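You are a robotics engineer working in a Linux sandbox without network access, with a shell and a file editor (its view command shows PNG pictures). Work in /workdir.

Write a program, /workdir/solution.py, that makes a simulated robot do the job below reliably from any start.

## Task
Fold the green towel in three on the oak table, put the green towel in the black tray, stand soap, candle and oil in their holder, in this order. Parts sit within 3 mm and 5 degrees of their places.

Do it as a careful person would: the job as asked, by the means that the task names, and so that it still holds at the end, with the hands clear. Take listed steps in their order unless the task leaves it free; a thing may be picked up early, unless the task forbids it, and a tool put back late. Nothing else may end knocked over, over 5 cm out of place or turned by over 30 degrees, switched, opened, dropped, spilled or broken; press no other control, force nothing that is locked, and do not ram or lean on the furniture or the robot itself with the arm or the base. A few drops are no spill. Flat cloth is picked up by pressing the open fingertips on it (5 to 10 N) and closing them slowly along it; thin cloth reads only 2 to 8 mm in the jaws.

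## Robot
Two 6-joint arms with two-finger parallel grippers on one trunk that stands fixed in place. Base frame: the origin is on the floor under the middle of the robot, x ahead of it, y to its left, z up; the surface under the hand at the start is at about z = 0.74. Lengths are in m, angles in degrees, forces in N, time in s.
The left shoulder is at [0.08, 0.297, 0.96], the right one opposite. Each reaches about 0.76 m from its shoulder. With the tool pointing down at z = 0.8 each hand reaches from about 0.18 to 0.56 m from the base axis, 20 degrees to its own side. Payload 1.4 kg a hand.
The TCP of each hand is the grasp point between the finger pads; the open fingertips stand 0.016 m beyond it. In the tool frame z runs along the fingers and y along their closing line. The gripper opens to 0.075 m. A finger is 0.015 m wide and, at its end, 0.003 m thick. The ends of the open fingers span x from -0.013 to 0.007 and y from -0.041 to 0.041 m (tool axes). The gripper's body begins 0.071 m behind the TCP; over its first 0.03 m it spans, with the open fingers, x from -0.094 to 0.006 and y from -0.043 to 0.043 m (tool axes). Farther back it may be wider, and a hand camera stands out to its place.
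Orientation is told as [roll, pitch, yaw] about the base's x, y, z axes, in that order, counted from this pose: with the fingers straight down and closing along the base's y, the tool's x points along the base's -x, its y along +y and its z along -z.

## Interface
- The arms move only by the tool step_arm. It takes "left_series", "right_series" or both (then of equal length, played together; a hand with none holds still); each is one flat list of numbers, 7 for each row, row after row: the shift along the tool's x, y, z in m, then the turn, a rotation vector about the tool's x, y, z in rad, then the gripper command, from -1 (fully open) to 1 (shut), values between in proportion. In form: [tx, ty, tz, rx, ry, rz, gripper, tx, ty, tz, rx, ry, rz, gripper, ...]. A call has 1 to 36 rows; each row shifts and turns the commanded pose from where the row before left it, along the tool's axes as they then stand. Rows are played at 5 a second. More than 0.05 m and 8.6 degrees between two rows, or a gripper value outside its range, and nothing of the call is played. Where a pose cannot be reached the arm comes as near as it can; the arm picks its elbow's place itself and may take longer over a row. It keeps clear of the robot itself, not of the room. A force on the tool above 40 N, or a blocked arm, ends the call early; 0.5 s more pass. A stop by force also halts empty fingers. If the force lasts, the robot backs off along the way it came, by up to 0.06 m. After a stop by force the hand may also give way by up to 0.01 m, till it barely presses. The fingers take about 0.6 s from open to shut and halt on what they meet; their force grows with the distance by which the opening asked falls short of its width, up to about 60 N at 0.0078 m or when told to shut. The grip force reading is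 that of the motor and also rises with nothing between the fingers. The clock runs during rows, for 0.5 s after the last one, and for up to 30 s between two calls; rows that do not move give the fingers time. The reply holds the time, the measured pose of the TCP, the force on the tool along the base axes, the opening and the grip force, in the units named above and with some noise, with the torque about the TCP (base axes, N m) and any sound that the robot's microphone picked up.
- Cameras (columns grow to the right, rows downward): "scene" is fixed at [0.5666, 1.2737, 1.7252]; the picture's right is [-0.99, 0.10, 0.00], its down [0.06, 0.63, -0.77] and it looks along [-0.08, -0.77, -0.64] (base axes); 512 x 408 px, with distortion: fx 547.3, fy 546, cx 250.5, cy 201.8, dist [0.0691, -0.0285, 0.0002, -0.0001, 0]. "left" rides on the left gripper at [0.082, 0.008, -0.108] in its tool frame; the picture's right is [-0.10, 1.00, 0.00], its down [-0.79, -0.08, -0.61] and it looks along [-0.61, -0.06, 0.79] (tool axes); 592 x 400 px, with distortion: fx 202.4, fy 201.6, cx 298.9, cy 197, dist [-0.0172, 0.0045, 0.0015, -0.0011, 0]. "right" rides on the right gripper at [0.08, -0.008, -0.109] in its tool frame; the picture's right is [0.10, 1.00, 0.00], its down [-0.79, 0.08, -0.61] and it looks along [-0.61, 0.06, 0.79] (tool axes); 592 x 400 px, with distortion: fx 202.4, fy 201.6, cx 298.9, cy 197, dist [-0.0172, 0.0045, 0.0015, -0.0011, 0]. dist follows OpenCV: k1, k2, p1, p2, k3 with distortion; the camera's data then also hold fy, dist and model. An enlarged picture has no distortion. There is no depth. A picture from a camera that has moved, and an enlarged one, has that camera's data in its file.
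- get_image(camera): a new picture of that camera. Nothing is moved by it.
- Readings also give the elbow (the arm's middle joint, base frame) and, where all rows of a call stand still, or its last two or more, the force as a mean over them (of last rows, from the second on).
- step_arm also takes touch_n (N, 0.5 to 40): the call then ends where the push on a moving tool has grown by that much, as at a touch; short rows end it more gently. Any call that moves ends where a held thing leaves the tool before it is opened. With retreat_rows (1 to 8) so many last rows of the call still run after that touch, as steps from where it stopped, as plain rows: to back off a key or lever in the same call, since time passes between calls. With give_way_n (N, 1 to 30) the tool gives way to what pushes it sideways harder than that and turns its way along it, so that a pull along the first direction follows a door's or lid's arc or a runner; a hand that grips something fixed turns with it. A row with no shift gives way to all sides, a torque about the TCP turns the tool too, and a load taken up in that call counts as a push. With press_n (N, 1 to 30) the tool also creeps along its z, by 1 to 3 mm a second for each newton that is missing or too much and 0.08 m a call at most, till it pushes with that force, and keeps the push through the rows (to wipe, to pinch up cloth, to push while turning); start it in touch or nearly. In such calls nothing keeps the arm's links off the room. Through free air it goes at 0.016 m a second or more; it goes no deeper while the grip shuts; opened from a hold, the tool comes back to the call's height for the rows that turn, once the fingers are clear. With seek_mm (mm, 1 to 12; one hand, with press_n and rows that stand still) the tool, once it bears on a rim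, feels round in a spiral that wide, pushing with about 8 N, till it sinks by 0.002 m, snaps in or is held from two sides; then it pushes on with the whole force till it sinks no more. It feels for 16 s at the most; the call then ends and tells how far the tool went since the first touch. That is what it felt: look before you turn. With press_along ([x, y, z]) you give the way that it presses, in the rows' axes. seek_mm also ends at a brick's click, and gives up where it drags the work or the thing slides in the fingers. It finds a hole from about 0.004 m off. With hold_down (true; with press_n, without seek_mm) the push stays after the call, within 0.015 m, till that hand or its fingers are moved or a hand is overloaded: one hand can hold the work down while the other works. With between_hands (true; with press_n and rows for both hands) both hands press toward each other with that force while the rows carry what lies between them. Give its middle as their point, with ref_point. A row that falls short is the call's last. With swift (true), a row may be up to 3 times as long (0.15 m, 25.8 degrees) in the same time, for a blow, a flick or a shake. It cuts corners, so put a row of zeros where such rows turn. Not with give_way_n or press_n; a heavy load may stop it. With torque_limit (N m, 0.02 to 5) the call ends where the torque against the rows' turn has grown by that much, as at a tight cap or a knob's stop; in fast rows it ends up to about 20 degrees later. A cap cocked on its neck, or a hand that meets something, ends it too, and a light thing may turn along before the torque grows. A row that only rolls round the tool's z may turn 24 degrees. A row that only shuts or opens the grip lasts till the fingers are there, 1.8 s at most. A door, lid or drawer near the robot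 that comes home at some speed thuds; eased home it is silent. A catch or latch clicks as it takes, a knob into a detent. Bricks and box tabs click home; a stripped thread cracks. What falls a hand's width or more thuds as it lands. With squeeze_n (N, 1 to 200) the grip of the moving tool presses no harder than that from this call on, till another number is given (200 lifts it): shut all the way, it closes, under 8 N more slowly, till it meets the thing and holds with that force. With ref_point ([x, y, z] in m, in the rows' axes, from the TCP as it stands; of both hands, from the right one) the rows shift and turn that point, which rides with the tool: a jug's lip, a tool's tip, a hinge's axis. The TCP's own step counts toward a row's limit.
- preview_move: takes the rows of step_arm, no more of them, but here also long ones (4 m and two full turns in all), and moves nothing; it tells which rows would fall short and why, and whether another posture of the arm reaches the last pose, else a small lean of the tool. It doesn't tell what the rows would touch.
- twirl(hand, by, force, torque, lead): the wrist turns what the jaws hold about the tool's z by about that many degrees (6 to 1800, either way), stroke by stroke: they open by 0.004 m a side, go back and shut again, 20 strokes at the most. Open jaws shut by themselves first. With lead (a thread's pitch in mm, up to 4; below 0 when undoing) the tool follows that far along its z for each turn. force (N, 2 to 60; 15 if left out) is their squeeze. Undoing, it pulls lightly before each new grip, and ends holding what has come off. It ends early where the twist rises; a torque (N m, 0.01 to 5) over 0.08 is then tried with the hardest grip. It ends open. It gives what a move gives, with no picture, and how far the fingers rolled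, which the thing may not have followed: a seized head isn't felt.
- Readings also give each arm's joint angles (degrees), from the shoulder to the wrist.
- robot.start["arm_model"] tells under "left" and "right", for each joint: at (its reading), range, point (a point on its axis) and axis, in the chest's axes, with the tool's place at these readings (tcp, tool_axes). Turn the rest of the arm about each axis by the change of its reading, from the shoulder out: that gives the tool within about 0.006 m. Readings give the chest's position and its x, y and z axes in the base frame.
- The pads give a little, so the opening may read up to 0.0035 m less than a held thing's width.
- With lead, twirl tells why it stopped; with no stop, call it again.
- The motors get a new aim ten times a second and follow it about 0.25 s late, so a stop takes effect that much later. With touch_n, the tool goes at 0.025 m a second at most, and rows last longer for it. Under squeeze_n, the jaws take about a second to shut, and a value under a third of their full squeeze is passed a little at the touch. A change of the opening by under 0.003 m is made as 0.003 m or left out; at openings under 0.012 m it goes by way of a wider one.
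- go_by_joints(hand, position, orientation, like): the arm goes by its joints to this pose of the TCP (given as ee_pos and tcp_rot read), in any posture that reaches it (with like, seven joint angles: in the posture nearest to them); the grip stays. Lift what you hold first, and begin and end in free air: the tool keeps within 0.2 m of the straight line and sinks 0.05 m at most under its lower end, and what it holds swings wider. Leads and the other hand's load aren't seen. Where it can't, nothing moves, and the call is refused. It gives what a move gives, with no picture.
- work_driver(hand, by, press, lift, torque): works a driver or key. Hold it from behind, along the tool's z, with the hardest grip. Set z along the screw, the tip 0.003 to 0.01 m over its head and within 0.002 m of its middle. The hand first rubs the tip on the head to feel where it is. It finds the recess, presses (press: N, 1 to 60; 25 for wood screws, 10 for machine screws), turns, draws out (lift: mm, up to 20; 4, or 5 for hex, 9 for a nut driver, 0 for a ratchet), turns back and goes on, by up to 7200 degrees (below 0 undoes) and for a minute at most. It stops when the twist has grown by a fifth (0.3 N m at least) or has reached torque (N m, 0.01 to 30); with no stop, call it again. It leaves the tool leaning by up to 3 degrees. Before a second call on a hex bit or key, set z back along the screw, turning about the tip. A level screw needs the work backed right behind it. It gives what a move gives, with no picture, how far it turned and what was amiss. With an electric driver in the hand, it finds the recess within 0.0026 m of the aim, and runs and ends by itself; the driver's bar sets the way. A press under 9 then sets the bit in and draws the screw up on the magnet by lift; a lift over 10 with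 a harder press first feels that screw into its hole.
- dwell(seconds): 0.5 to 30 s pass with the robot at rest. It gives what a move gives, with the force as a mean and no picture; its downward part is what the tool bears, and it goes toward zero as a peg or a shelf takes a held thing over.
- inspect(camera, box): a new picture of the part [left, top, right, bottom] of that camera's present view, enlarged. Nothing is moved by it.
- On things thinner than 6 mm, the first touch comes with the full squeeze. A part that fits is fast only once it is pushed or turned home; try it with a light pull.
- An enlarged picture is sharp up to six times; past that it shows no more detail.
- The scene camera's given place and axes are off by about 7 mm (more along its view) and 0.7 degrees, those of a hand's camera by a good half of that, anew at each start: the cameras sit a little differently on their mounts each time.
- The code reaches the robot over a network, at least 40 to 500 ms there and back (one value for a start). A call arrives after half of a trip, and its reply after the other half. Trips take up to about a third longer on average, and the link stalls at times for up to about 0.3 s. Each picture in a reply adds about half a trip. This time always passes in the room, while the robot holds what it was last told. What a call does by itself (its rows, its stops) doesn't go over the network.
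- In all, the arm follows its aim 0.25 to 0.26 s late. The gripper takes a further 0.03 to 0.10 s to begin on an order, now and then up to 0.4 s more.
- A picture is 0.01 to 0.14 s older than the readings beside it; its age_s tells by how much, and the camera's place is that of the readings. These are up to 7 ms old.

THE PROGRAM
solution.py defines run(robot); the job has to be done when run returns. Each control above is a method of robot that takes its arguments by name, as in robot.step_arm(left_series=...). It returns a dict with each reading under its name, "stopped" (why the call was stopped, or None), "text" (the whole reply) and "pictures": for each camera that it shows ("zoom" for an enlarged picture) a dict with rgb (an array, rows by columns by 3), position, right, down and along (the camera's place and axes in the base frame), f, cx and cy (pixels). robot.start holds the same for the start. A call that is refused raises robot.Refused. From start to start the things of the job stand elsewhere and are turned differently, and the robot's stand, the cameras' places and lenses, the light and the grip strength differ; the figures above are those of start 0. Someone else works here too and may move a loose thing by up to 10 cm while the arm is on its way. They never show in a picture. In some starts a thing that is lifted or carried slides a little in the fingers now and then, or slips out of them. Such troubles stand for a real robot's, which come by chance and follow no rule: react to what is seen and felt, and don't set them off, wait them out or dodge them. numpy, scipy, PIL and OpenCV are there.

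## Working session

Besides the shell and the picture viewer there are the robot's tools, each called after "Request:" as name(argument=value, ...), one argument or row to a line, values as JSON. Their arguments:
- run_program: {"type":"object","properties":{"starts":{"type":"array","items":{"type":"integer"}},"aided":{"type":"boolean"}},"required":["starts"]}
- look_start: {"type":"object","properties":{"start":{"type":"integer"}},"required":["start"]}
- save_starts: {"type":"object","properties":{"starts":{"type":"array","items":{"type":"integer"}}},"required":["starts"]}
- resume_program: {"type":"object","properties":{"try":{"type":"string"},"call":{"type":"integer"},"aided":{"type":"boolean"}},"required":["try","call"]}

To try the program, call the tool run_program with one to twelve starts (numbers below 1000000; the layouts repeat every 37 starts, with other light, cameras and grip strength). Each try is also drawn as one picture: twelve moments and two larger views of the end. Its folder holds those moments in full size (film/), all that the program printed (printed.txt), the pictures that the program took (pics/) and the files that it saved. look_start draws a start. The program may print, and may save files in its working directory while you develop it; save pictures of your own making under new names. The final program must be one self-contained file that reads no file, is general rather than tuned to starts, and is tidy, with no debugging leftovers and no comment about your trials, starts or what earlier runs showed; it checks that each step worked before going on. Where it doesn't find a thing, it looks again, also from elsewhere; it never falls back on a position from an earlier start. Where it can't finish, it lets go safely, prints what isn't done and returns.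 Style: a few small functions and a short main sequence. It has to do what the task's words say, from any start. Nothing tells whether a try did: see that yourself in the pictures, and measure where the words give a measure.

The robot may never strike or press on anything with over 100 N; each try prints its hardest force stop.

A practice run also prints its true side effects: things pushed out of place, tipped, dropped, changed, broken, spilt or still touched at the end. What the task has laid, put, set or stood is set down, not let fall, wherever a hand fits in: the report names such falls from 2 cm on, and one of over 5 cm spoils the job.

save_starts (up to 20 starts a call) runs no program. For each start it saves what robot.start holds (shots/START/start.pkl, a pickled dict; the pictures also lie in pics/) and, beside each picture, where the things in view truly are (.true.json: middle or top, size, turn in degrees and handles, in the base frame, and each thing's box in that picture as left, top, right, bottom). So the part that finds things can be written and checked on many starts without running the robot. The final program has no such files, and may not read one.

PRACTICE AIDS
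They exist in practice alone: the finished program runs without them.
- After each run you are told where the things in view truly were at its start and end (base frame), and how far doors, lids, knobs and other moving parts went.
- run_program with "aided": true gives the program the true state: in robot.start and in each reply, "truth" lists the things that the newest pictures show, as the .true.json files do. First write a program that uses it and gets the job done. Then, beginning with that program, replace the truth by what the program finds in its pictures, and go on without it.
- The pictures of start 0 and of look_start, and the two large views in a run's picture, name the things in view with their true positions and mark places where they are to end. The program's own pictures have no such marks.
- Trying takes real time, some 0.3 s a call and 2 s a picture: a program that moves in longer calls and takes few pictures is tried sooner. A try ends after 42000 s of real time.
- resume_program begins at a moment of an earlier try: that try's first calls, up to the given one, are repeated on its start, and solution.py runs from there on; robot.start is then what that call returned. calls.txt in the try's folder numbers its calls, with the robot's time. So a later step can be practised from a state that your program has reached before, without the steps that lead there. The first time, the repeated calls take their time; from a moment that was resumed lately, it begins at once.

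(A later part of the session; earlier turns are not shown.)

Request:
run_program(
  starts=[204,209,208,207,201,7,200,302,303,304,305,306],
  aided=true,
)

```text
start 204: the program ran to its end; ended at 888 s after 522 calls; force stops 0; side effects: none; picture: runs/050_start204/film.png
truly, at the start (base frame, m): green towel middle [0.542, 0.024, 0.771], its own corners [[0.433, 0.098, 0.744], [0.535, 0.091, 0.743], [0.67, -0.049, 0.743], [0.543, 0.086, 0.761]], 18% lying open; guest tray top [0.411, -0.373, 0.745], turned -69.0 degrees; stone holder middle [0.498, 0.361, 0.755], turned 26.0 degrees; guest soap middle [0.306, 0.487, 0.77], turned 32.0 degrees; votive candle middle [0.403, 0.526, 0.767], turned 161.0 degrees; bath oil middle [0.297, 0.278, 0.782], turned 68.0 degrees; black tray middle [0.411, -0.373, 0.751], turned -69.0 degrees
truly, at the end (base frame, m): green towel middle [0.417, -0.36, 0.755], its own corners [[0.573, -0.384, 0.754], [0.29, -0.462, 0.757], [0.276, -0.315, 0.772], [0.568, -0.273, 0.764]], 36% lying open; guest tray top [0.411, -0.373, 0.745], turned -69.0 degrees; stone holder middle [0.498, 0.361, 0.755], turned 26.0 degrees; guest soap middle [0.483, 0.393, 0.786], turned 26.0 degrees; votive candle middle [0.487, 0.463, 0.767], turned 166.0 degrees; bath oil middle [0.297, 0.278, 0.782], turned 68.0 degrees

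start 209: the program ran to its end; ended at 399 s after 295 calls; force stops 0; side effects: none; picture: runs/050_start209/film.png
truly, at the start (base frame, m): green towel middle [0.46, 0.047, 0.766], its own corners [[0.345, 0.109, 0.748], [0.44, 0.112, 0.743], [0.586, -0.03, 0.743], [0.456, 0.113, 0.747]], 20% lying open; oak table top [0.485, 0.07, 0.74], turned 90.0 degrees; guest tray top [0.352, -0.344, 0.745], turned -95.0 degrees; stone holder middle [0.45, 0.545, 0.755], turned 66.0 degrees; guest soap middle [0.367, 0.377, 0.77], turned -162.0 degrees; votive candle middle [0.289, 0.521, 0.767], turned 123.0 degrees; bath oil middle [0.2, 0.476, 0.782], turned 176.0 degrees; black tray middle [0.352, -0.344, 0.751], turned -95.0 degrees
truly, at the end (base frame, m): green towel middle [0.348, -0.354, 0.755], its own corners [[0.21, -0.274, 0.764], [0.504, -0.312, 0.755], [0.506, -0.427, 0.756], [0.213, -0.422, 0.761]], 35% lying open; oak table top [0.485, 0.07, 0.74], turned 90.0 degrees; guest tray top [0.352, -0.344, 0.745], turned -95.0 degrees; stone holder middle [0.45, 0.545, 0.755], turned 65.0 degrees; guest soap middle [0.418, 0.561, 0.786], turned -115.0 degrees; votive candle middle [0.456, 0.512, 0.783], turned -168.0 degrees; bath oil middle [0.482, 0.566, 0.798], turned -118.0 degrees

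start 208: the program ran to its end; ended at 679 s after 332 calls; force stops 0; side effects: none; picture: runs/050_start208/film.png
truly, at the start (base frame, m): green towel middle [0.461, -0.379, 0.766], its own corners [[0.346, -0.324, 0.747], [0.449, -0.325, 0.743], [0.585, -0.444, 0.744], [0.461, -0.332, 0.743]], 21% lying open; oak table top [0.485, -0.33, 0.74], turned 90.0 degrees; guest tray top [0.418, -0.668, 0.745], turned -106.0 degrees; stone holder middle [0.507, -0.05, 0.755], turned -3.0 degrees; guest soap middle [0.316, 0.039, 0.77], turned 68.0 degrees; votive candle middle [0.264, -0.177, 0.767], turned 121.0 degrees; bath oil middle [0.334, -0.046, 0.782], turned 57.0 degrees; black pebble middle [0.309, 0.531, 0.748], turned -93.0 degrees; red pebble middle [0.395, 0.538, 0.749], turned -95.0 degrees; candle cup middle [0.48, 0.53, 0.746], turned 90.0 degrees; candle cup middle [0.48, 0.61, 0.746], turned 90.0 degrees; grey pebble middle [0.31, 0.674, 0.749], turned -86.0 degrees; white pebble middle [0.394, 0.685, 0.748], turned -84.0 degrees; tea light middle [0.555, 0.61, 0.748], turned 90.0 degrees; yellow pebble middle [0.48, 0.706, 0.748], turned -88.0 degrees
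truly, at the end (base frame, m): green towel middle [0.419, -0.651, 0.757], its own corners [[0.548, -0.718, 0.751], [0.26, -0.682, 0.758], [0.312, -0.539, 0.769], [0.595, -0.626, 0.755]], 35% lying open; oak table top [0.485, -0.33, 0.74], turned 90.0 degrees; guest tray top [0.418, -0.668, 0.745], turned -106.0 degrees; stone holder middle [0.507, -0.05, 0.755], turned -3.0 degrees; guest soap middle [0.509, -0.015, 0.786], turned 176.0 degrees; votive candle middle [0.477, -0.069, 0.783], turned 119.0 degrees; bath oil middle [0.539, -0.072, 0.798], turned 18.0 degrees

start 207: the program ran to its end; ended at 398 s after 250 calls; force stops 0; side effects: none; picture: runs/050_start207/film.png
truly, at the start (base frame, m): green towel middle [0.53, -0.266, 0.769], its own corners [[0.424, -0.198, 0.745], [0.516, -0.21, 0.743], [0.641, -0.357, 0.745], [0.522, -0.209, 0.743]], 20% lying open; oak table top [0.585, -0.23, 0.74], turned 90.0 degrees; guest tray top [0.541, -0.504, 0.745], turned -101.0 degrees; stone holder middle [0.58, 0.238, 0.755], turned -51.0 degrees; guest soap middle [0.315, 0.177, 0.77], turned 5.0 degrees; votive candle middle [0.385, 0.124, 0.767], turned -1.0 degrees; bath oil middle [0.49, 0.075, 0.782], turned -47.0 degrees; black pebble middle [0.41, 0.631, 0.748], turned -93.0 degrees; red pebble middle [0.495, 0.638, 0.749], turned -95.0 degrees; grey pebble middle [0.411, 0.774, 0.749], turned -86.0 degrees; candle cup middle [0.58, 0.63, 0.746], turned 90.0 degrees
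truly, at the end (base frame, m): green towel middle [0.545, -0.512, 0.755], its own corners [[0.422, -0.421, 0.756], [0.707, -0.492, 0.752], [0.69, -0.617, 0.77], [0.401, -0.569, 0.766]], 36% lying open; oak table top [0.585, -0.23, 0.74], turned 90.0 degrees; guest tray top [0.541, -0.504, 0.745], turned -101.0 degrees; stone holder middle [0.58, 0.238, 0.755], turned -51.0 degrees; guest soap middle [0.608, 0.26, 0.786], turned -51.0 degrees; votive candle middle [0.547, 0.247, 0.783], turned 21.0 degrees; bath oil middle [0.585, 0.2, 0.798], turned 65.0 degrees

start 201: the program ran to its end; ended at 401 s after 256 calls; force stops 0; side effects: none; picture: runs/050_start201/film.png
truly, at the start (base frame, m): green towel middle [0.402, -0.013, 0.768], its own corners [[0.291, 0.049, 0.747], [0.392, 0.048, 0.742], [0.529, -0.086, 0.743], [0.395, 0.051, 0.764]], 18% lying open; guest tray top [0.415, -0.427, 0.745], turned -93.0 degrees; stone holder middle [0.621, 0.27, 0.755], turned 11.0 degrees; guest soap middle [0.254, 0.446, 0.77], turned -29.0 degrees; votive candle middle [0.433, 0.455, 0.767], turned -173.0 degrees; bath oil middle [0.279, 0.336, 0.782], turned -2.0 degrees
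truly, at the end (base frame, m): green towel middle [0.416, -0.414, 0.757], its own corners [[0.563, -0.478, 0.753], [0.266, -0.464, 0.757], [0.307, -0.311, 0.773], [0.574, -0.389, 0.751]], 34% lying open; oak table top [0.485, -0.03, 0.74], turned 90.0 degrees; guest tray top [0.415, -0.427, 0.745], turned -93.0 degrees; stone holder middle [0.622, 0.27, 0.755], turned 11.0 degrees; guest soap middle [0.615, 0.304, 0.786], turned 11.0 degrees; votive candle middle [0.599, 0.245, 0.783], turned 171.0 degrees; bath oil middle [0.659, 0.256, 0.798], turned -80.0 degrees

start 7: the program ran to its end; ended at 452 s after 268 calls; force stops 0; side effects: none; picture: runs/050_start7/film.png
truly, at the start (base frame, m): green towel middle [0.499, -0.104, 0.767], its own corners [[0.389, -0.048, 0.748], [0.488, -0.049, 0.743], [0.633, -0.169, 0.743], [0.49, -0.038, 0.743]], 20% lying open; oak table top [0.535, -0.08, 0.74], turned 90.0 degrees; guest tray top [0.41, -0.38, 0.745], turned -78.0 degrees; stone holder middle [0.416, 0.319, 0.755], turned 80.0 degrees; guest soap middle [0.458, 0.11, 0.77], turned 178.0 degrees; votive candle middle [0.263, 0.16, 0.767], turned 29.0 degrees; bath oil middle [0.318, 0.295, 0.782], turned 87.0 degrees; black tray middle [0.41, -0.38, 0.751], turned -78.0 degrees
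truly, at the end (base frame, m): green towel middle [0.419, -0.363, 0.756], its own corners [[0.571, -0.401, 0.762], [0.282, -0.446, 0.759], [0.28, -0.301, 0.765], [0.572, -0.268, 0.767]], 35% lying open; oak table top [0.535, -0.08, 0.74], turned 90.0 degrees; guest tray top [0.41, -0.38, 0.745], turned -78.0 degrees; stone holder middle [0.416, 0.319, 0.755], turned 80.0 degrees; guest soap middle [0.381, 0.325, 0.786], turned -99.0 degrees; votive candle middle [0.431, 0.287, 0.783], turned 7.0 degrees; bath oil middle [0.441, 0.347, 0.798], turned 143.0 degrees

start 200: the program ran to its end; ended at 456 s after 270 calls; force stops 0; side effects: none; picture: runs/050_start200/film.png
truly, at the start (base frame, m): green towel middle [0.486, 0.015, 0.765], its own corners [[0.394, 0.092, 0.747], [0.473, 0.072, 0.743], [0.604, -0.083, 0.746], [0.472, 0.066, 0.748]], 20% lying open; oak table top [0.585, -0.03, 0.74], turned 90.0 degrees; guest tray top [0.518, -0.371, 0.745], turned -89.0 degrees; stone holder middle [0.476, 0.241, 0.755], turned -175.0 degrees; guest soap middle [0.312, 0.435, 0.77], turned 80.0 degrees; votive candle middle [0.431, 0.357, 0.767], turned 164.0 degrees; bath oil middle [0.523, 0.363, 0.782], turned -167.0 degrees
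truly, at the end (base frame, m): green towel middle [0.521, -0.354, 0.756], its own corners [[0.67, -0.413, 0.754], [0.372, -0.417, 0.755], [0.402, -0.265, 0.777], [0.689, -0.313, 0.768]], 35% lying open; oak table top [0.585, -0.03, 0.74], turned 90.0 degrees; guest tray top [0.518, -0.371, 0.745], turned -89.0 degrees; stone holder middle [0.476, 0.241, 0.755], turned -175.0 degrees; guest soap middle [0.479, 0.206, 0.786], turned 5.0 degrees; votive candle middle [0.502, 0.265, 0.783], turned -159.0 degrees; bath oil middle [0.442, 0.258, 0.798], turned 135.0 degrees

start 302: the program ran to its end; ended at 441 s after 280 calls; force stops 0; side effects: none; picture: runs/050_start302/film.png
truly, at the start (base frame, m): green towel middle [0.605, -0.077, 0.766], its own corners [[0.525, 0.022, 0.75], [0.62, -0.018, 0.743], [0.687, -0.197, 0.746], [0.606, 0.013, 0.743]], 19% lying open; oak table top [0.635, -0.08, 0.74], turned 90.0 degrees; guest tray top [0.557, -0.501, 0.745], turned -88.0 degrees; stone holder middle [0.418, 0.226, 0.755], turned 162.0 degrees; guest soap middle [0.451, 0.429, 0.77], turned 35.0 degrees; votive candle middle [0.47, 0.349, 0.767], turned 36.0 degrees; bath oil middle [0.495, 0.116, 0.782], turned -87.0 degrees; black pebble middle [0.459, 0.781, 0.748], turned -93.0 degrees
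truly, at the end (base frame, m): green towel middle [0.567, -0.487, 0.756], its own corners [[0.716, -0.527, 0.754], [0.423, -0.561, 0.754], [0.441, -0.407, 0.777], [0.733, -0.432, 0.765]], 36% lying open; oak table top [0.635, -0.08, 0.74], turned 90.0 degrees; guest tray top [0.557, -0.501, 0.745], turned -88.0 degrees; stone holder middle [0.418, 0.226, 0.755], turned 162.0 degrees; guest soap middle [0.408, 0.191, 0.786], turned -18.0 degrees; votive candle middle [0.451, 0.238, 0.783], turned 53.0 degrees; bath oil middle [0.394, 0.255, 0.798], turned -116.0 degrees

start 303: the program ran to its end; ended at 504 s after 287 calls; force stops 0; side effects: none; picture: runs/050_start303/film.png
truly, at the start (base frame, m): green towel middle [0.499, -0.104, 0.767], its own corners [[0.389, -0.048, 0.748], [0.488, -0.049, 0.743], [0.633, -0.169, 0.743], [0.49, -0.038, 0.743]], 20% lying open; oak table top [0.535, -0.08, 0.74], turned 90.0 degrees; guest tray top [0.41, -0.38, 0.745], turned -78.0 degrees; stone holder middle [0.416, 0.319, 0.755], turned 80.0 degrees; guest soap middle [0.458, 0.11, 0.77], turned 178.0 degrees; votive candle middle [0.263, 0.16, 0.767], turned 29.0 degrees; bath oil middle [0.318, 0.295, 0.782], turned 87.0 degrees; black tray middle [0.41, -0.38, 0.751], turned -78.0 degrees
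truly, at the end (base frame, m): green towel middle [0.413, -0.366, 0.755], its own corners [[0.569, -0.397, 0.754], [0.28, -0.458, 0.756], [0.274, -0.308, 0.773], [0.569, -0.29, 0.777]], 36% lying open; oak table top [0.535, -0.08, 0.74], turned 90.0 degrees; guest tray top [0.41, -0.38, 0.745], turned -78.0 degrees; stone holder middle [0.416, 0.319, 0.755], turned 80.0 degrees; guest soap middle [0.38, 0.324, 0.786], turned -99.0 degrees; votive candle middle [0.432, 0.287, 0.783], turned -2.0 degrees; bath oil middle [0.441, 0.348, 0.798], turned 146.0 degrees

start 304: the program ran to its end; ended at 2037 s after 936 calls; force stops 0; side effects: none; picture: runs/050_start304/film.png
truly, at the start (base frame, m): green towel middle [0.514, -0.101, 0.768], its own corners [[0.476, 0.019, 0.748], [0.55, -0.053, 0.743], [0.563, -0.237, 0.743], [0.589, -0.06, 0.743]], 19% lying open; oak table top [0.534, -0.152, 0.74], turned 45.0 degrees; guest tray top [0.209, -0.346, 0.745], turned -117.0 degrees; stone holder middle [0.771, 0.251, 0.755], turned 135.0 degrees; guest soap middle [0.642, 0.251, 0.77], turned 148.0 degrees; votive candle middle [0.506, 0.114, 0.767], turned -49.0 degrees; bath oil middle [0.453, 0.194, 0.782], turned 94.0 degrees; black tray middle [0.209, -0.346, 0.751], turned -117.0 degrees
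truly, at the end (base frame, m): green towel middle [0.398, -0.022, 0.757], its own corners [[0.53, -0.025, 0.749], [0.381, 0.081, 0.743], [0.359, -0.007, 0.742], [0.455, -0.158, 0.745]], 25% lying open; oak table top [0.534, -0.152, 0.74], turned 45.0 degrees; guest tray top [0.209, -0.346, 0.745], turned -117.0 degrees; stone holder middle [0.729, 0.253, 0.755], turned 146.0 degrees; guest soap middle [0.707, 0.225, 0.791], turned -33.0 degrees; votive candle middle [0.438, 0.086, 0.767], turned -92.0 degrees; bath oil middle [0.452, 0.248, 0.756], turned -173.0 degrees; black tray middle [0.209, -0.346, 0.751], turned -117.0 degrees

start 305: the program ran to its end; ended at 549 s after 316 calls; force stops 0; side effects: none; picture: runs/050_start305/film.png
truly, at the start (base frame, m): green towel middle [0.592, -0.071, 0.766], its own corners [[0.498, 0.009, 0.746], [0.585, -0.013, 0.743], [0.704, -0.171, 0.744], [0.615, -0.008, 0.743]], 20% lying open; oak table top [0.635, -0.08, 0.74], turned 90.0 degrees; guest tray top [0.53, -0.383, 0.745], turned -73.0 degrees; stone holder middle [0.739, 0.379, 0.755], turned -12.0 degrees; guest soap middle [0.537, 0.248, 0.77], turned 114.0 degrees; votive candle middle [0.373, 0.225, 0.767], turned -132.0 degrees; bath oil middle [0.512, 0.148, 0.782], turned -179.0 degrees; black tray middle [0.53, -0.383, 0.751], turned -73.0 degrees; black pebble middle [0.46, 0.781, 0.748], turned -93.0 degrees
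truly, at the end (base frame, m): green towel middle [0.531, -0.369, 0.755], its own corners [[0.69, -0.387, 0.754], [0.405, -0.473, 0.756], [0.385, -0.319, 0.771], [0.664, -0.276, 0.75]], 35% lying open; oak table top [0.635, -0.08, 0.74], turned 90.0 degrees; guest tray top [0.53, -0.383, 0.745], turned -73.0 degrees; stone holder middle [0.712, 0.369, 0.755], turned 2.0 degrees; guest soap middle [0.711, 0.405, 0.786], turned -178.0 degrees; votive candle middle [0.685, 0.348, 0.783], turned -39.0 degrees; bath oil middle [0.746, 0.35, 0.798], turned -122.0 degrees

start 306: the program ran to its end; ended at 656 s after 383 calls; force stops 0; side effects: none; picture: runs/050_start306/film.png
truly, at the start (base frame, m): green towel middle [0.401, -0.114, 0.768], its own corners [[0.36, 0.002, 0.743], [0.426, -0.079, 0.743], [0.443, -0.259, 0.744], [0.422, -0.063, 0.743]], 20% lying open; oak table top [0.535, -0.08, 0.74], turned 90.0 degrees; guest tray top [0.49, -0.521, 0.745], turned -82.0 degrees; stone holder middle [0.521, 0.131, 0.755], turned 88.0 degrees; guest soap middle [0.563, 0.295, 0.77], turned -6.0 degrees; votive candle middle [0.375, 0.419, 0.767], turned -61.0 degrees; bath oil middle [0.279, 0.32, 0.782], turned -113.0 degrees
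truly, at the end (base frame, m): green towel middle [0.495, -0.519, 0.755], its own corners [[0.653, -0.561, 0.754], [0.359, -0.597, 0.755], [0.361, -0.448, 0.776], [0.65, -0.455, 0.755]], 36% lying open; oak table top [0.535, -0.08, 0.74], turned 90.0 degrees; guest tray top [0.49, -0.521, 0.745], turned -82.0 degrees; stone holder middle [0.522, 0.131, 0.755], turned 88.0 degrees; guest soap middle [0.487, 0.132, 0.786], turned -92.0 degrees; votive candle middle [0.542, 0.103, 0.783], turned -61.0 degrees; bath oil middle [0.543, 0.164, 0.798], turned -38.0 degrees
```

```bash
cd /workdir; for s in 204 208 306 304; do echo == $s; grep -E '^(FAILED|RESULT|PLAN|SEATED|examine|ASIDE|TRAY |END|misfit|Trace|.*Error)' runs/050_start$s/log.txt | cut -c1-220; done; grep -E '^(find|holder|pick|load)' runs/050_start204/log.txt | cut -c1-150 | tail -60
```

```text
== 204
END [0.46 0.05] -122 0.31 [9 1 0]
END 10.8 left
TRAY [0.337 0.181] 0.86 0.001 ([[147, 0, 14], [-147, 0, 17], [171, 108, 24], [-121, 145, 32]], 0.36, 0.775) [-10.  10.]
PLAN soap left tilt 0 0.018 0.42
SEATED left 0.98 ('soap', ([ 0.5, -0.1]), (0.016), (0.0))
ASIDE candle left [0.386 0.536] [0.4 0.5] tilt 0
ASIDE candle left [0.402 0.501] [0.4 0.5] tilt 0
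ASIDE candle left [0.4 0.5] [0.4 0.5] tilt 0
ASIDE candle left [0.401 0.5  ] [0.4 0.5] tilt 0
FAILED the candle cannot be brought to its seat ['do_item', 'stand_in_holder', 'prepare_transfer']
examine candle 1.35 [0. 0. 1.] [ 0.6 -0.1  0.5  0. ]
examine oil 0.99 [0. 0. 1.] [ 6.9 -3.6  0.  -0. ]
ASIDE candle left [0.4   0.502] [0.4 0.5] tilt 0
ASIDE candle left [0.401 0.501] [0.4 0.5] tilt 0
ASIDE candle left [0.4   0.501] [0.4 0.5] tilt 0
ASIDE candle left [0.401 0.501] [0.4 0.5] tilt 0
FAILED the candle cannot be brought to its seat ['do_item', 'stand_in_holder', 'prepare_transfer']
examine candle 1.35 [0. 0. 1.] [0.8 0.3 0.5 0. ]
examine oil 0.97 [0. 0. 1.] [ 7.  -3.5  0.  -0. ]
ASIDE candle left [0.4   0.502] [0.4 0.5] tilt 0
ASIDE candle left [0.4 0.5] [0.4 0.5] tilt 0
ASIDE candle left [0.4   0.501] [0.4 0.5] tilt 0
ASIDE candle left [0.401 0.501] [0.4 0.5] tilt 0
FAILED the candle cannot be brought to its seat ['do_item', 'stand_in_holder', 'prepare_transfer']
examine candle 1.35 [0. 0. 1.] [1.5 0.9 0.5 0. ]
examine oil 0.98 [0. 0. 1.] [ 7.1 -3.5  0.  -0. ]
FAILED the holder is not to be seen ['do_item', 'find_items', 'survey', 'find']
examine candle 1.35 [0. 0. 1.] [1.  0.9 0.5 0. ]
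examine oil 0.95 [0. 0. 1.] [ 6.9 -3.5  0.  -0. ]
ASIDE candle left [0.4   0.502] [0.4 0.5] tilt 0
FAILED the candle is not where it was ['do_item', 'stand_in_holder', 'prepare_transfer', 'set_aside', 'pick']
RESULT [('soap', ([ 0.5, -0.1]), (0.016), (0.0)), ('candle', ([ 63. , 117.3]), (-0.0005), (-40.0)), ('oil', ([-250. ,   34.1]), (0.0), (42.0))] ([[147, 0, 14], [-147, 0, 17], [171, 108, 24], [-121, 145, 32]], 0.36, 0.775
== 208
ASIDE soap left [0.316 0.039] [0.4  0.08] tilt 0
ASIDE oil left [ 0.333 -0.045] [0.43 0.17] tilt 0
ASIDE candle right [ 0.264 -0.176] [0.28 0.08] tilt 0
END [ 0.37 -0.14] -132 0.31 [-2 -2  0]
FAILED no second corner of the towel lies open ['do_towel', 'fold_towel', 'spread_out', 'take_short_edge', 'flap_tip']
END [ 0.44 -0.01] -134 0.3 [-3 -4  1]
FAILED a corner of the towel is out of reach ['do_towel', 'fold_towel', 'spread_out', 'take_short_edge', 'pinch_tip', 'aim']
END [ 0.47 -0.15] -140 0.28 [-2 -2  1]
END 11.0 left
TRAY [0.325 0.167] 0.92 0.0 ([[52, 0, 11], [-52, 0, 15], [151, 273, 18], [0, 292, 29]], 0.35, 0.775) [-17.  -4.]
PLAN soap left tilt 30 0.018 1.71
SEATED left 0.94 ('soap', ([ 0.2, -0.3]), (0.016), (-1.0))
PLAN candle right tilt 10 0.046 0.58
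SEATED right 0.99 ('candle', ([-0.8,  0.3]), (0.0155), (-58.0))
PLAN oil right tilt 35 0.033 2.74
SEATED right 0.98 ('oil', ([0.1, 0.3]), (0.016), (21.0))
RESULT [('soap', ([ 0.2, -0.3]), (0.016), (-1.0)), ('candle', ([-0.8,  0.3]), (0.0155), (-58.0)), ('oil', ([0.1, 0.3]), (0.016), (21.0))] ([[52, 0, 11], [-52, 0, 15], [151, 273, 18], [0, 292, 29]], 0.35, 0.775) [-17.  -4
== 306
misfit 0.5403788574066559 [4, 1, 1, 1]
END [ 0.43 -0.04] -117 0.28 [-2 -4  1]
END 10.7 left
TRAY [0.322 0.176] 0.9 0.0 ([[148, 0, 14], [-148, 0, 15], [158, 106, 15], [-128, 148, 36]], 0.36, 0.777) [-1.  5.]
PLAN soap left tilt 15 0.018 1.1
FAILED the soap has slid in the fingers ['do_item', 'stand_in_holder']
examine soap 1.26 [0. 0. 1.] [-0.7 -0.   0.   0.3]
examine candle 1.35 [0. 0. 1.] [-1.1 -0.6  0.5  0. ]
examine oil 1.13 [0. 0. 1.] [-1.6 -1.3  0.   0. ]
PLAN soap left tilt 15 0.018 1.16
FAILED the soap has slid in the fingers ['do_item', 'stand_in_holder']
examine soap 1.26 [0. 0. 1.] [-0.  -0.6  0.   0.1]
examine candle 1.35 [0. 0. 1.] [-1.2 -0.5  0.5  0. ]
examine oil 1.11 [0. 0. 1.] [-1.2 -1.5  0.   0. ]
PLAN soap left tilt 20 0.018 1.18
SEATED left 0.9 ('soap', ([-0.2, -1.4]), (0.016), (0.0))
PLAN candle left tilt 25 0.046 1.4
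SEATED left 0.99 ('candle', ([ 0.9, -0.2]), (0.0155), (31.0))
PLAN oil left tilt 5 0.033 1.28
FAILED the oil has slid in the fingers ['do_item', 'stand_in_holder']
examine oil 1.12 [0. 0. 1.] [-1.  -1.1  0.  -0. ]
PLAN oil left tilt 5 0.033 1.28
SEATED left 0.91 ('oil', ([0.7, 0.8]), (0.016), (54.0))
RESULT [('soap', ([-0.2, -0.4]), (0.016), (0.0)), ('candle', ([ 0.9, -0.2]), (0.0155), (31.0)), ('oil', ([0.7, 0.8]), (0.016), (54.0))] ([[148, 0, 14], [-148, 0, 15], [158, 106, 15], [-128, 148, 36]], 0.36, 0.777) [-1.  
== 304
misfit 0.5341412278167682 [4, 2, 1, 1]
ASIDE candle left [0.5   0.108] [0.55 0.2 ] tilt 15
END [0.49 0.01] -120 0.26 [-3  0  1]
END 11.5 right
FAILED the tray is out of reach ['do_towel', 'lay_in_tray', 'over_tray']
END [ 0.65 -0.1 ] -149 0.29 [36 -8 -1]
FAILED a corner of the towel is out of reach ['do_towel', 'fold_towel', 'spread_out', 'take_short_edge', 'pinch_tip', 'aim']
END [ 0.56 -0.11] -131 0.31 [-2 -1  1]
FAILED a corner of the towel is out of reach ['do_towel', 'fold_towel', 'spread_out', 'take_short_edge', 'pinch_tip', 'aim']
END [ 0.38 -0.04] -68 0.34 [-28   4   1]
END 11.5 right
FAILED the tray is out of reach ['do_towel', 'lay_in_tray', 'over_tray']
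ASIDE soap left [0.638 0.244] [0.43 0.08] tilt 35
ASIDE soap left [0.438 0.076] [0.43 0.08] tilt 0
FAILED the soap is not where it was ['do_item', 'stand_in_holder', 'prepare_transfer', 'set_aside', 'pick']
examine soap 1.34 [0.54 0.84 0.  ] [-0.5  0.4  0.   0.2]
examine candle 1.35 [0. 0. 1.] [0.8 0.5 0.5 0. ]
examine oil 1.15 [0. 0. 1.] [-0.1 -0.   0.   0. ]
ASIDE soap left [0.447 0.088] [0.445 0.106] tilt 5
ASIDE soap left [0.446 0.108] [0.43 0.08] tilt 45
FAILED the soap is not where it was ['do_item', 'stand_in_holder', 'prepare_transfer', 'set_aside', 'pick']
examine soap 1.14 [ 0.55  0.84 -0.01] [-0.5  0.3  5.1  0.4]
examine candle 1.35 [0. 0. 1.] [0.6 0.5 0.5 0. ]
examine oil 0.91 [ 0.04  0.98 -0.18] [ 1.   1.7 -2.9 -0. ]
ASIDE soap left [0.42  0.066] [0.445 0.106] tilt 0
ASIDE soap left [0.445 0.112] [0.43 0.08] tilt 45
PLAN soap left tilt 50 0.018 4.02
FAILED the soap is not where it was ['do_item', 'stand_in_holder', 'pick']
examine soap 1.28 [0.54 0.84 0.  ] [-0.4 -0.2  0.  -0.1]
examine candle 1.34 [0. 0. 1.] [0.6 0.6 0.5 0. ]
examine oil 0.81 [ 0.04  0.99 -0.16] [ 0.3  1.5 -2.9 -0. ]
ASIDE soap left [0.441 0.091] [0.473 0.137] tilt 0
ASIDE soap left [0.473 0.138] [0.46 0.11] tilt 45
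PLAN soap left tilt 50 0.018 3.96
SEATED left 0.93 ('soap', ([2.6, 0.1]), (0.021), (1.0))
FAILED the oil is not to be seen ['do_item', 'find_items', 'survey', 'find']
examine candle 1.35 [0. 0. 1.] [0.4 0.3 0.5 0. ]
examine oil 0.83 [ 0.03  0.99 -0.16] [ 0.7  1.9 -3.2 -0. ]
ASIDE candle left [0.549 0.201] [0.46 0.11] tilt 15
ASIDE candle left [0.459 0.11 ] [0.43 0.08] tilt 0
ASIDE candle left [0.43 0.08] [0.43 0.08] tilt 0
ASIDE candle left [0.43 0.08] [0.43 0.08] tilt 0
FAILED the candle cannot be brought to its seat ['do_item', 'stand_in_holder', 'prepare_transfer']
examine candle 1.35 [0. 0. 1.] [0.3 0.3 0.5 0. ]
examine oil 0.81 [ 0.04  0.99 -0.16] [ 0.6  1.5 -3.5 -0. ]
ASIDE candle left [0.431 0.081] [0.43 0.08] tilt 0
ASIDE candle left [0.43  0.082] [0.43 0.08] tilt 0
ASIDE candle left [0.431 0.08 ] [0.43 0.08] tilt 0
ASIDE candle left [0.43 0.08] [0.43 0.08] tilt 0
FAILED the candle cannot be brought to its seat ['do_item', 'stand_in_holder', 'prepare_transfer']
examine candle 1.35 [0. 0. 1.] [0.2 0.1 0.5 0. ]
examine oil 0.81 [ 0.04  0.99 -0.17] [ 0.9  1.8 -3.  -0. ]
ASIDE candle left [0.432 0.081] [0.43 0.08] tilt 0
ASIDE candle left [0.431 0.081] [0.43 0.08] tilt 0
ASIDE candle left [0.43  0.081] [0.43 0.08] tilt 0
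ASIDE candle left [0.431 0.079] [0.43 0.08] tilt 0
FAILED the candle cannot be brought to its seat ['do_item', 'stand_in_holder', 'prepare_transfer']
examine candle 1.35 [0. 0. 1.] [-0.4 -0.2  0.5  0. ]
examine oil 0.81 [ 0.04  0.99 -0.15] [ 0.7  1.9 -3.3 -0. ]
ASIDE candle left [0.432 0.081] [0.43 0.08] tilt 0
ASIDE candle left [0.431 0.08 ] [0.43 0.08] tilt 0
ASIDE candle left [0.43 0.08] [0.43 0.08] tilt 0
ASIDE candle left [0.43  0.081] [0.43 0.08] tilt 0
FAILED the candle cannot be brought to its seat ['do_item', 'stand_in_holder', 'prepare_transfer']
RESULT [('soap', ([2.6, 0.1]), (0.021), (1.0)), ('candle', ([176.1, 322. ]), (-0.0005), (-58.0)), ('oil', ([193.8, 179.6]), (-0.026), (41.0))] ([[45, 0, 2], [-45, 0, 3], [169, 130, 5], [21, 170, 9]], 0.25, 0.789) [-374. 
find tray scene 1.0 0.56
find soap left 1.0 1.0
find candle left 1.0 1.0
find oil scene 0.71 1.0
find holder left 0.82 1.0
pick 1.0 [-0.1 -0.4]
load 0.88 0
holder 0.79 [-0.  -0.2 -0.8] left true [ 4.1  1.6 -0.8  0.9]
find candle left 1.0 1.0
find oil scene 0.75 1.0
find holder scene 0.48 0.52
find holder scene 0.59 0.61
find holder scene 0.49 0.52
find holder scene 0.48 0.52
find holder scene 0.49 1.0
find holder scene 0.5 1.0
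pick 1.0 [-0.3 -1.1]
pick 1.0 [-0.6  0.8]
pick 1.0 [0.1 0.4]
pick 0.99 [-0.5  0.6]
find candle left 1.0 1.0
find oil scene 0.79 1.0
find holder scene 0.5 1.0
pick 1.0 [-0.3 -0.1]
pick 1.0 [0.7 0.2]
pick 1.0 [0.7 0.5]
pick 1.0 [-0.4  0.9]
find candle left 1.0 1.0
find oil scene 0.77 1.0
find holder scene 0.51 1.0
pick 1.0 [-0.1 -0.1]
pick 1.0 [0.2 1.3]
pick 1.0 [ 0.3 -0.6]
pick 1.0 [1.1 0.9]
find candle left 1.0 1.0
find oil scene 0.76 1.0
find holder scene 0.5 1.0
find holder scene 0.49 0.69
find holder scene 0.46 0.52
find holder scene 0.46 0.51
find holder scene 0.48 1.0
find holder scene 0.5 1.0
find holder right 0.32 1.0
find holder right 0.36 1.0
find holder right 0.39 1.0
find holder left 0.39 1.0
find holder left 0.24 0.95
find holder left 0.32 1.0
find holder left 0.36 1.0
find candle left 1.0 1.0
find oil scene 0.76 1.0
find holder scene 0.5 1.0
pick 0.06 [3.4 3.2]
```

```bash
cd /workdir; grep -hE '^(SURVEY)' runs/050_start204/log.txt; for s in 209 208 207 201 7 200 302 303 304 305 306; do echo $s $(grep -hE '^(find holder)' runs/050_start$s/log.txt | cut -d' ' -f3- | tr '\n' ';' | cut -c1-250); done; cat dev/p2_things.py
```

```text
SURVEY [4.1 1.8 0.  0.8]
SURVEY [  87.3 -734.9    0.    44.8]
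SURVEY [ 106.7 -721.5    0.    71.7]
SURVEY [ 105.8 -723.4    0.    68.7]
SURVEY [ 106.5 -721.4    0.    71.7]
209 left 0.88 1.0;scene 0.43 0.86;scene 0.45 0.92;scene 0.37 0.55;scene 0.38 0.54;scene 0.43 0.87;left 0.88 1.0;scene 0.54 0.65;scene 0.49 0.93;scene 0.37 0.53;scene 0.55 0.64;scene 0.42 0.75;left 0.88 1.0;
208 scene 0.82 1.0;scene 0.84 1.0;scene 0.86 1.0;
207 scene 0.92 1.0;scene 0.92 1.0;scene 0.92 1.0;
201 scene 0.85 1.0;scene 0.84 1.0;scene 0.85 1.0;
7 scene 0.84 1.0;scene 0.84 1.0;scene 0.84 1.0;scene 0.86 1.0;
200 scene 0.9 1.0;scene 0.89 1.0;scene 0.89 1.0;scene 0.89 1.0;scene 0.88 1.0;
302 scene 0.82 1.0;scene 0.82 1.0;scene 0.83 1.0;scene 0.82 1.0;scene 0.82 1.0;
303 scene 0.86 1.0;scene 0.85 1.0;scene 0.85 1.0;scene 0.86 1.0;scene 0.87 1.0;
304 scene 0.86 1.0;scene 0.88 1.0;scene 0.88 1.0;scene 0.88 1.0;scene 0.88 1.0;scene 0.88 1.0;scene 0.88 1.0;scene 0.86 1.0;scene 0.86 1.0;scene 0.86 1.0;scene 0.86 1.0;
305 scene 0.85 1.0;scene 0.86 1.0;scene 0.86 1.0;scene 0.85 1.0;scene 0.85 1.0;scene 0.86 1.0;
306 scene 0.82 1.0;scene 0.84 1.0;scene 0.84 1.0;scene 0.84 1.0;scene 0.84 1.0;scene 0.84 1.0;scene 0.85 1.0;scene 0.85 1.0;


# ---------------------------------------------------------------- rigid things

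HOLDER_SIZE, PLATE = (0.128, 0.109), 0.015
ITEMS = ("soap", "candle", "oil")
SEATS = {"soap": (0.0, 0.0354), "candle": (-0.0282, -0.0208), "oil": (0.033, -0.0206)}
RIMS = {"soap": ((0.0655, 0.0235), 0.0, 0.011), "candle": ((0, 0), 0.0257, 0.011), "oil": ((0, 0), 0.019, 0.014)}


class Thing:
    """A rigid thing: the corners of its convex shape, the pose of the middle of its foot, and what stands in it where."""

    def __init__(self, name, shape, size):
        self.name, self.shape, self.size = name, np.vstack(shape), size
        self.T, self.load = None, {}

    @property
    def middle(self):
        return apply(self.T, self.size[2] / 2 * UP)

    @property
    def points(self):
        return apply(self.T, self.shape)

    @cached_property
    def own_skin(self):
        loop = self.shape[cv2.convexHull(self.shape[:, :2].astype(np.float32), returnPoints=False)[:, 0]] * [1, 1, 0]
        points = along_loop(loop, 0.008)[0]
        walls = [points + z * UP for z in np.arange(self.size[2], 0, -0.015)]
        return np.vstack(walls if self.name == "tray" else walls + [points / 2 + self.size[2] * UP])

    @property
    def skin(self):
        """Points all over its surface."""
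        return apply(self.T, self.own_skin)

    def outline(self, view, T=None):
        """The corners of the shape that form its outline in a view."""
        pixels = view.pixels(apply(self.T if T is None else T, self.shape)).astype(np.float32)
        return self.shape[cv2.convexHull(pixels, returnPoints=False)[:, 0]]

    def blot(self, view, T=None):
        """Centre and area of its outline in a view."""
        return hull_middle(view.pixels(apply(self.T if T is None else T, self.shape)))


def rounded(size, radius, z):
    corners = ring(radius, z, count=20) @ turn(np.pi / 20 * UP).T
    return corners + np.sign(corners) * [size[0] / 2 - radius, size[1] / 2 - radius, 0]


def box(size, edge):
    inner = np.array(size[:2]) - 2 * edge
    return [rectangle(inner, 0), rectangle(inner, size[2])] + [
        rectangle(inner + grown, z) for z in (edge, size[2] - edge) for grown in ((2 * edge, 0), (0, 2 * edge))]


def new_things():
    return {thing.name: thing for thing in (
        Thing("table", [rectangle(TABLE_SIZE)], TABLE_SIZE + (0.0,)),
        Thing("tray", [rounded(TRAY_SIZE, 0.012, z) for z in (0.002, 0.018)], TRAY_SIZE + (0.022,)),
        Thing("holder", [rectangle(HOLDER_SIZE, PLATE)], HOLDER_SIZE + (0.03,)),
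        Thing("soap", box((0.0595, 0.0178, 0.06), 0.002), (0.06, 0.018, 0.06)),
        Thing("candle", [ring(0.0227, 0.001), ring(0.0227, 0.053), ring(0.021, 0.055)], (0.046, 0.046, 0.055)),
        Thing("oil", [ring(0.0165, 0), ring(0.0165, 0.058), ring(0.011, 0.084)], (0.033, 0.033, 0.084)))}


def edge_matches(thing, view, reach):
    """Points on the part of a thing's outline that shows, and the picture's edge near each: pixel, normal, strength."""
    points, ways = along_loop(thing.outline(view), max(thing.size) / 25)
    pixels = view.pixels(apply(thing.T, points))
    ahead = view.pixels(apply(thing.T, points + 1e-3 * ways)) - pixels
    normals = np.column_stack([ahead[:, 1], -ahead[:, 0]]) / (np.linalg.norm(ahead, axis=1, keepdims=True) + 1e-9)
    span = np.clip(reach * view.scale(thing.middle), 2, 60)
    offsets = np.arange(-span - 1, span + 1.01, 0.5)
    lines = pixels[:, None] + offsets[:, None] * normals[:, None]
    values = np.where(view.shows(lines, 1), sample(view.contrast(thing.name), lines), np.nan)
    drop = np.nan_to_num(values[:, :-4] - values[:, 4:])
    best = np.argmax(drop * (1 - 0.5 * (offsets[2:-2] / span) ** 2), axis=1)
    peak = np.maximum(drop, 0) ** 2 * (np.abs(np.arange(drop.shape[1]) - best[:, None]) <= 3)
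    found = pixels + normals * ((peak @ offsets[2:-2]) / (peak.sum(1) + 1e-12))[:, None]
    strength, shown = np.clip(drop[np.arange(len(best)), best] / 0.06, 0, 1), np.isfinite(values).all(1)
    return points[shown], found[shown], normals[shown], strength[shown]


def refine(thing, views, reaches, leeway=(0.05, 0.05, 0, 0, 0, 0.5)):
    """Fit a thing's pose to the edges in some views, within a leeway; returns how much of its outline matches."""
    def gaps(x):
        T = frame @ motion(x * leeway) @ start
        return np.concatenate([((view.pixels(apply(T, points)) - found) * normals).sum(1) / max(reach * scale / 4, 0.5)
                               for view, scale, (points, found, normals, _) in zip(views, scales, matches)])

    frame, scales = pose(thing.middle), [view.scale(thing.middle) for view in views]
    start, x = inverse(frame) @ thing.T, np.zeros(6)
    for reach in reaches:
        matches = [edge_matches(thing, view, reach) for view in views]
        strength = np.concatenate([match[3] for match in matches])
        x = optimize.least_squares(lambda x: np.r_[gaps(x) * strength, x], x, loss="cauchy", max_nfev=12).x
        thing.T = frame @ motion(x * leeway) @ start
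    return float(((np.abs(gaps(x)) < 2) * strength).sum() / max(len(strength), 15))


def best_rectangle(view, thing, filling, yaws, step, allowed=None):
    """Score and pose of the rectangle with the clearest edges, among those that a mask fills well."""
    image, best = view.contrast(thing.name), (-np.inf, None)
    a, b = (round(side / 2 / step) for side in thing.size[:2])
    for yaw in yaws:
        grid = plan_grid(upright([0.5, -0.1, TABLE + thing.shape[:, 2].max()], yaw), 0.8 + a * step, step)
        pixels = view.pixels(grid)
        values = np.where(view.shows(pixels), sample(image, pixels), np.nan)
        score = cv2.blur(sample(filling, pixels), (2 * a + 1, 2 * b + 1))
        for axis, half, length in ((1, a, (1, 2 * b + 1)), (0, b, (2 * a + 1, 1))):
            rise = np.nan_to_num(np.roll(values, -1, axis) - np.roll(values, 1, axis))
            rise = cv2.blur(np.clip(rise / 0.12, -1, 1), length)
            score += (np.roll(rise, half, axis) - np.roll(rise, -half, axis)) / 4
        if allowed is not None:
            score[~allowed(grid)] = -np.inf
        cell = np.unravel_index(np.argmax(score), score.shape)
        best = max(best, (score[cell], upright(at(grid[cell], TABLE), yaw)), key=lambda entry: entry[0])
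    return best


def holder_patterns(holder, T, view, points):
    """How pale points level with the holder's top look in a view, with dull and with glinting rims; NaN: not known."""
    def gaps_along_sight(centre, size, height):
        return np.array([outside(pose([*centre, 0]), size, local + (eye - local) * z / (eye[2] - PLATE))
                         for z in np.linspace(0, height, 6)])

    local, eye = apply(inverse(T), points), apply(inverse(T), view.T[:3, 3])
    gaps = gaps_along_sight((0, 0), HOLDER_SIZE, -PLATE)
    patterns = np.float32([np.where(gaps[0] < 0, 1, np.where(np.abs(gaps.min(0) - 0.007) < 0.007, 0.3, np.nan))] * 2)
    for name, (size, radius, height) in RIMS.items():
        gaps = gaps_along_sight(SEATS[name], size, height) - radius
        patterns[:, (gaps.min(0) < 0.001) & (gaps.max(0) > -0.001)] = 0
        patterns[1, np.abs(gaps[-1]) < 0.0015] = 1.7
    for item in holder.load:
        size, radius, _ = RIMS[item.name]
        patterns[:, gaps_along_sight(SEATS[item.name], size, item.size[2]).min(0) < radius + 0.001] = np.nan
    return patterns


def spot_holder(holder, view, table):
    """Set the holder's pose from the best match of its pattern on the table; returns whether there is one."""
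    middle = np.clip(view.on_plane(view.size / 2, TABLE + PLATE), [0.3, -0.5, 0], [0.8, 0.5, 1])
    grid, tile = (plan_grid(pose(at(middle, TABLE + PLATE)), half, 0.004) for half in (0.9, 0.1))
    pixels, places = view.pixels(grid), plan_grid(pose(at(middle, TABLE)), 0.8, 0.004).reshape(-1, 3)
    image = np.where(view.shows(pixels), sample(view.contrast("stone"), pixels), np.nan)
    image = np.float32(np.nan_to_num(image, nan=0.5) + 0.04 * (np.indices(image.shape).sum(0) % 2))
    on_table, best = outside(table.T, TABLE_SIZE, places) < -0.04, 0.35
    for yaw in rad(range(0, 360, 8)) if holder.T is None else azimuth(holder.T[:3, 0]) + rad(range(-48, 49, 8)):
        for pattern in holder_patterns(holder, upright(at(middle, TABLE), yaw), view, tile):
            score = on_table * cv2.matchTemplate(image, np.nan_to_num(pattern), cv2.TM_CCOEFF_NORMED,
                                                 mask=np.uint8(np.isfinite(pattern))).ravel()
            if score.max() > best:
                best, holder.T = score.max(), upright(places[score.argmax()], yaw)
    return best > 0.35


def fit_holder(holder, view, leeway):
    """Fit the holder's pattern to a view, within a leeway for x, y, z and yaw; returns how alike they are."""
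    def moved(x):
        return start @ upright((x * leeway)[:3], x[3] * leeway[3])

    def likeness(x):
        pixels = view.pixels(apply(moved(x), points))
        values = np.vstack([sample(image, pixels), patterns])
        known = view.shows(pixels) & np.isfinite(values).all(0)
        return np.nan_to_num(np.corrcoef(values[:, known])[0, 1:]).max() if known.sum() > 500 else 0

    def cost(x):
        return 0.002 * x @ x - likeness(x)

    random, image, start, x = np.random.default_rng(0), view.contrast("stone"), holder.T, np.zeros(4)
    points = random.uniform([-0.08, -0.07, PLATE], [0.08, 0.07, PLATE], (5000, 3))
    for spread in (1, 0.3):
        patterns = holder_patterns(holder, holder.T, view, apply(holder.T, points))
        guesses = sorted([x, *(x + spread * random.normal(size=(150, 4)))], key=cost)[:5]
        x = optimize.minimize(cost, x, method="Nelder-Mead", options={"initial_simplex": guesses, "maxfev": 150}).x
        holder.T = moved(x)
    return likeness(x)


def overlap(a, b):
    return (a & b).sum() / max((a | b).sum(), 1)


def spot_item(item, view, table):
    """Set an item's pose from the best patch of its colour on the table; returns whether there is one."""
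    mask = view.mask(item.name) & ~view.hidden
    for pixels in blobs(mask, 4):
        middle = view.on_plane(pixels.mean(0), TABLE + item.size[2] / 2)
        area = len(pixels) / view.scale(middle) ** 2
        if outside(table.T, TABLE_SIZE, middle) < 0 and (0.00003 if item.name == "oil" else 0.0005) < area < 0.008:
            item.T = max((upright(at(middle, TABLE), yaw) for yaw in rad(range(0, 180 if item.name == "soap" else 1, 10))),
                         key=lambda T: overlap(view.cover(apply(T, item.shape)), mask))
            return True
    return False


def lying(item, place, yaw):
    """The pose in which an item lies on the table with its middle at a place and its top toward an azimuth."""
    return upright(at(place, TABLE), yaw + np.pi / 2) @ pose([0, item.size[2] / 2, item.size[1] / 2], turn([np.pi / 2, 0, 0]))


def stands(item):
    return item.T[2, 2] > 0.999 and abs(item.T[2, 3] - TABLE) < 0.001


def top_shows(item, view):
    """How much of the place where an item's top should be has its colour in a view."""
    top = item.shape[item.shape[:, 2] > item.size[2] - 0.003]
    where = view.cover(apply(item.T, np.vstack([top, top - 0.015 * UP]))) & ~view.hidden
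    colour = view.mask("black") & ~view.mask("oil") if item.name == "oil" else view.mask(item.name)
    return colour[where].sum() / max(where.sum(), 50)


def fit_fallen(item, views, way):
    """Fit an item that may stand, have fallen over, most likely along some way, or lean on something."""
    middle, fits = item.middle, []
    poses = [upright(at(middle, TABLE), yaw) for yaw in rad(range(0, 180 if item.name == "soap" else 1, 30))]
    for item.T in poses + [lying(item, middle, yaw) for yaw in rad(range(0, 360, 30))]:
        for free in (0, 1):
            share = refine(item, views, (0.03, 0.015, 0.008, 0.005), (0.05, 0.05, 0.02 * free, 0.5 * free, 0.5 * free, 0.5))
            fits.append((share - 0.12 * free + 0.3 * top_shows(item, views[0]) + 0.05 * item.T[:3, 2] @ (way + UP), item.T))
    item.T = max(fits, key=lambda entry: entry[0])[1]
    return max(fit[0] for fit in fits)


def spot_tray(tray, view, table):
    """Set the tray's pose from its dark rectangle on the table; returns whether it shows."""
    score, T = best_rectangle(view, tray, view.mask("black") * 0.6, rad(np.arange(-90, 90, 6)), 0.01,
                              lambda grid: outside(table.T, TABLE_SIZE, grid) < -0.04)
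    if score > 0.55:
        tray.T = T
    return score > 0.55


def sharpen(thing, view):
    """Fit a thing that is roughly known to a close view; returns how well it matches, at best one."""
    if thing.name == "holder":
        return fit_holder(thing, view, (0.006, 0.006, 0, 0.08))
    return refine(thing, [view], (0.04, 0.02, 0.012) if thing.name == "tray" else (0.03, 0.015, 0.007, 0.003))
```

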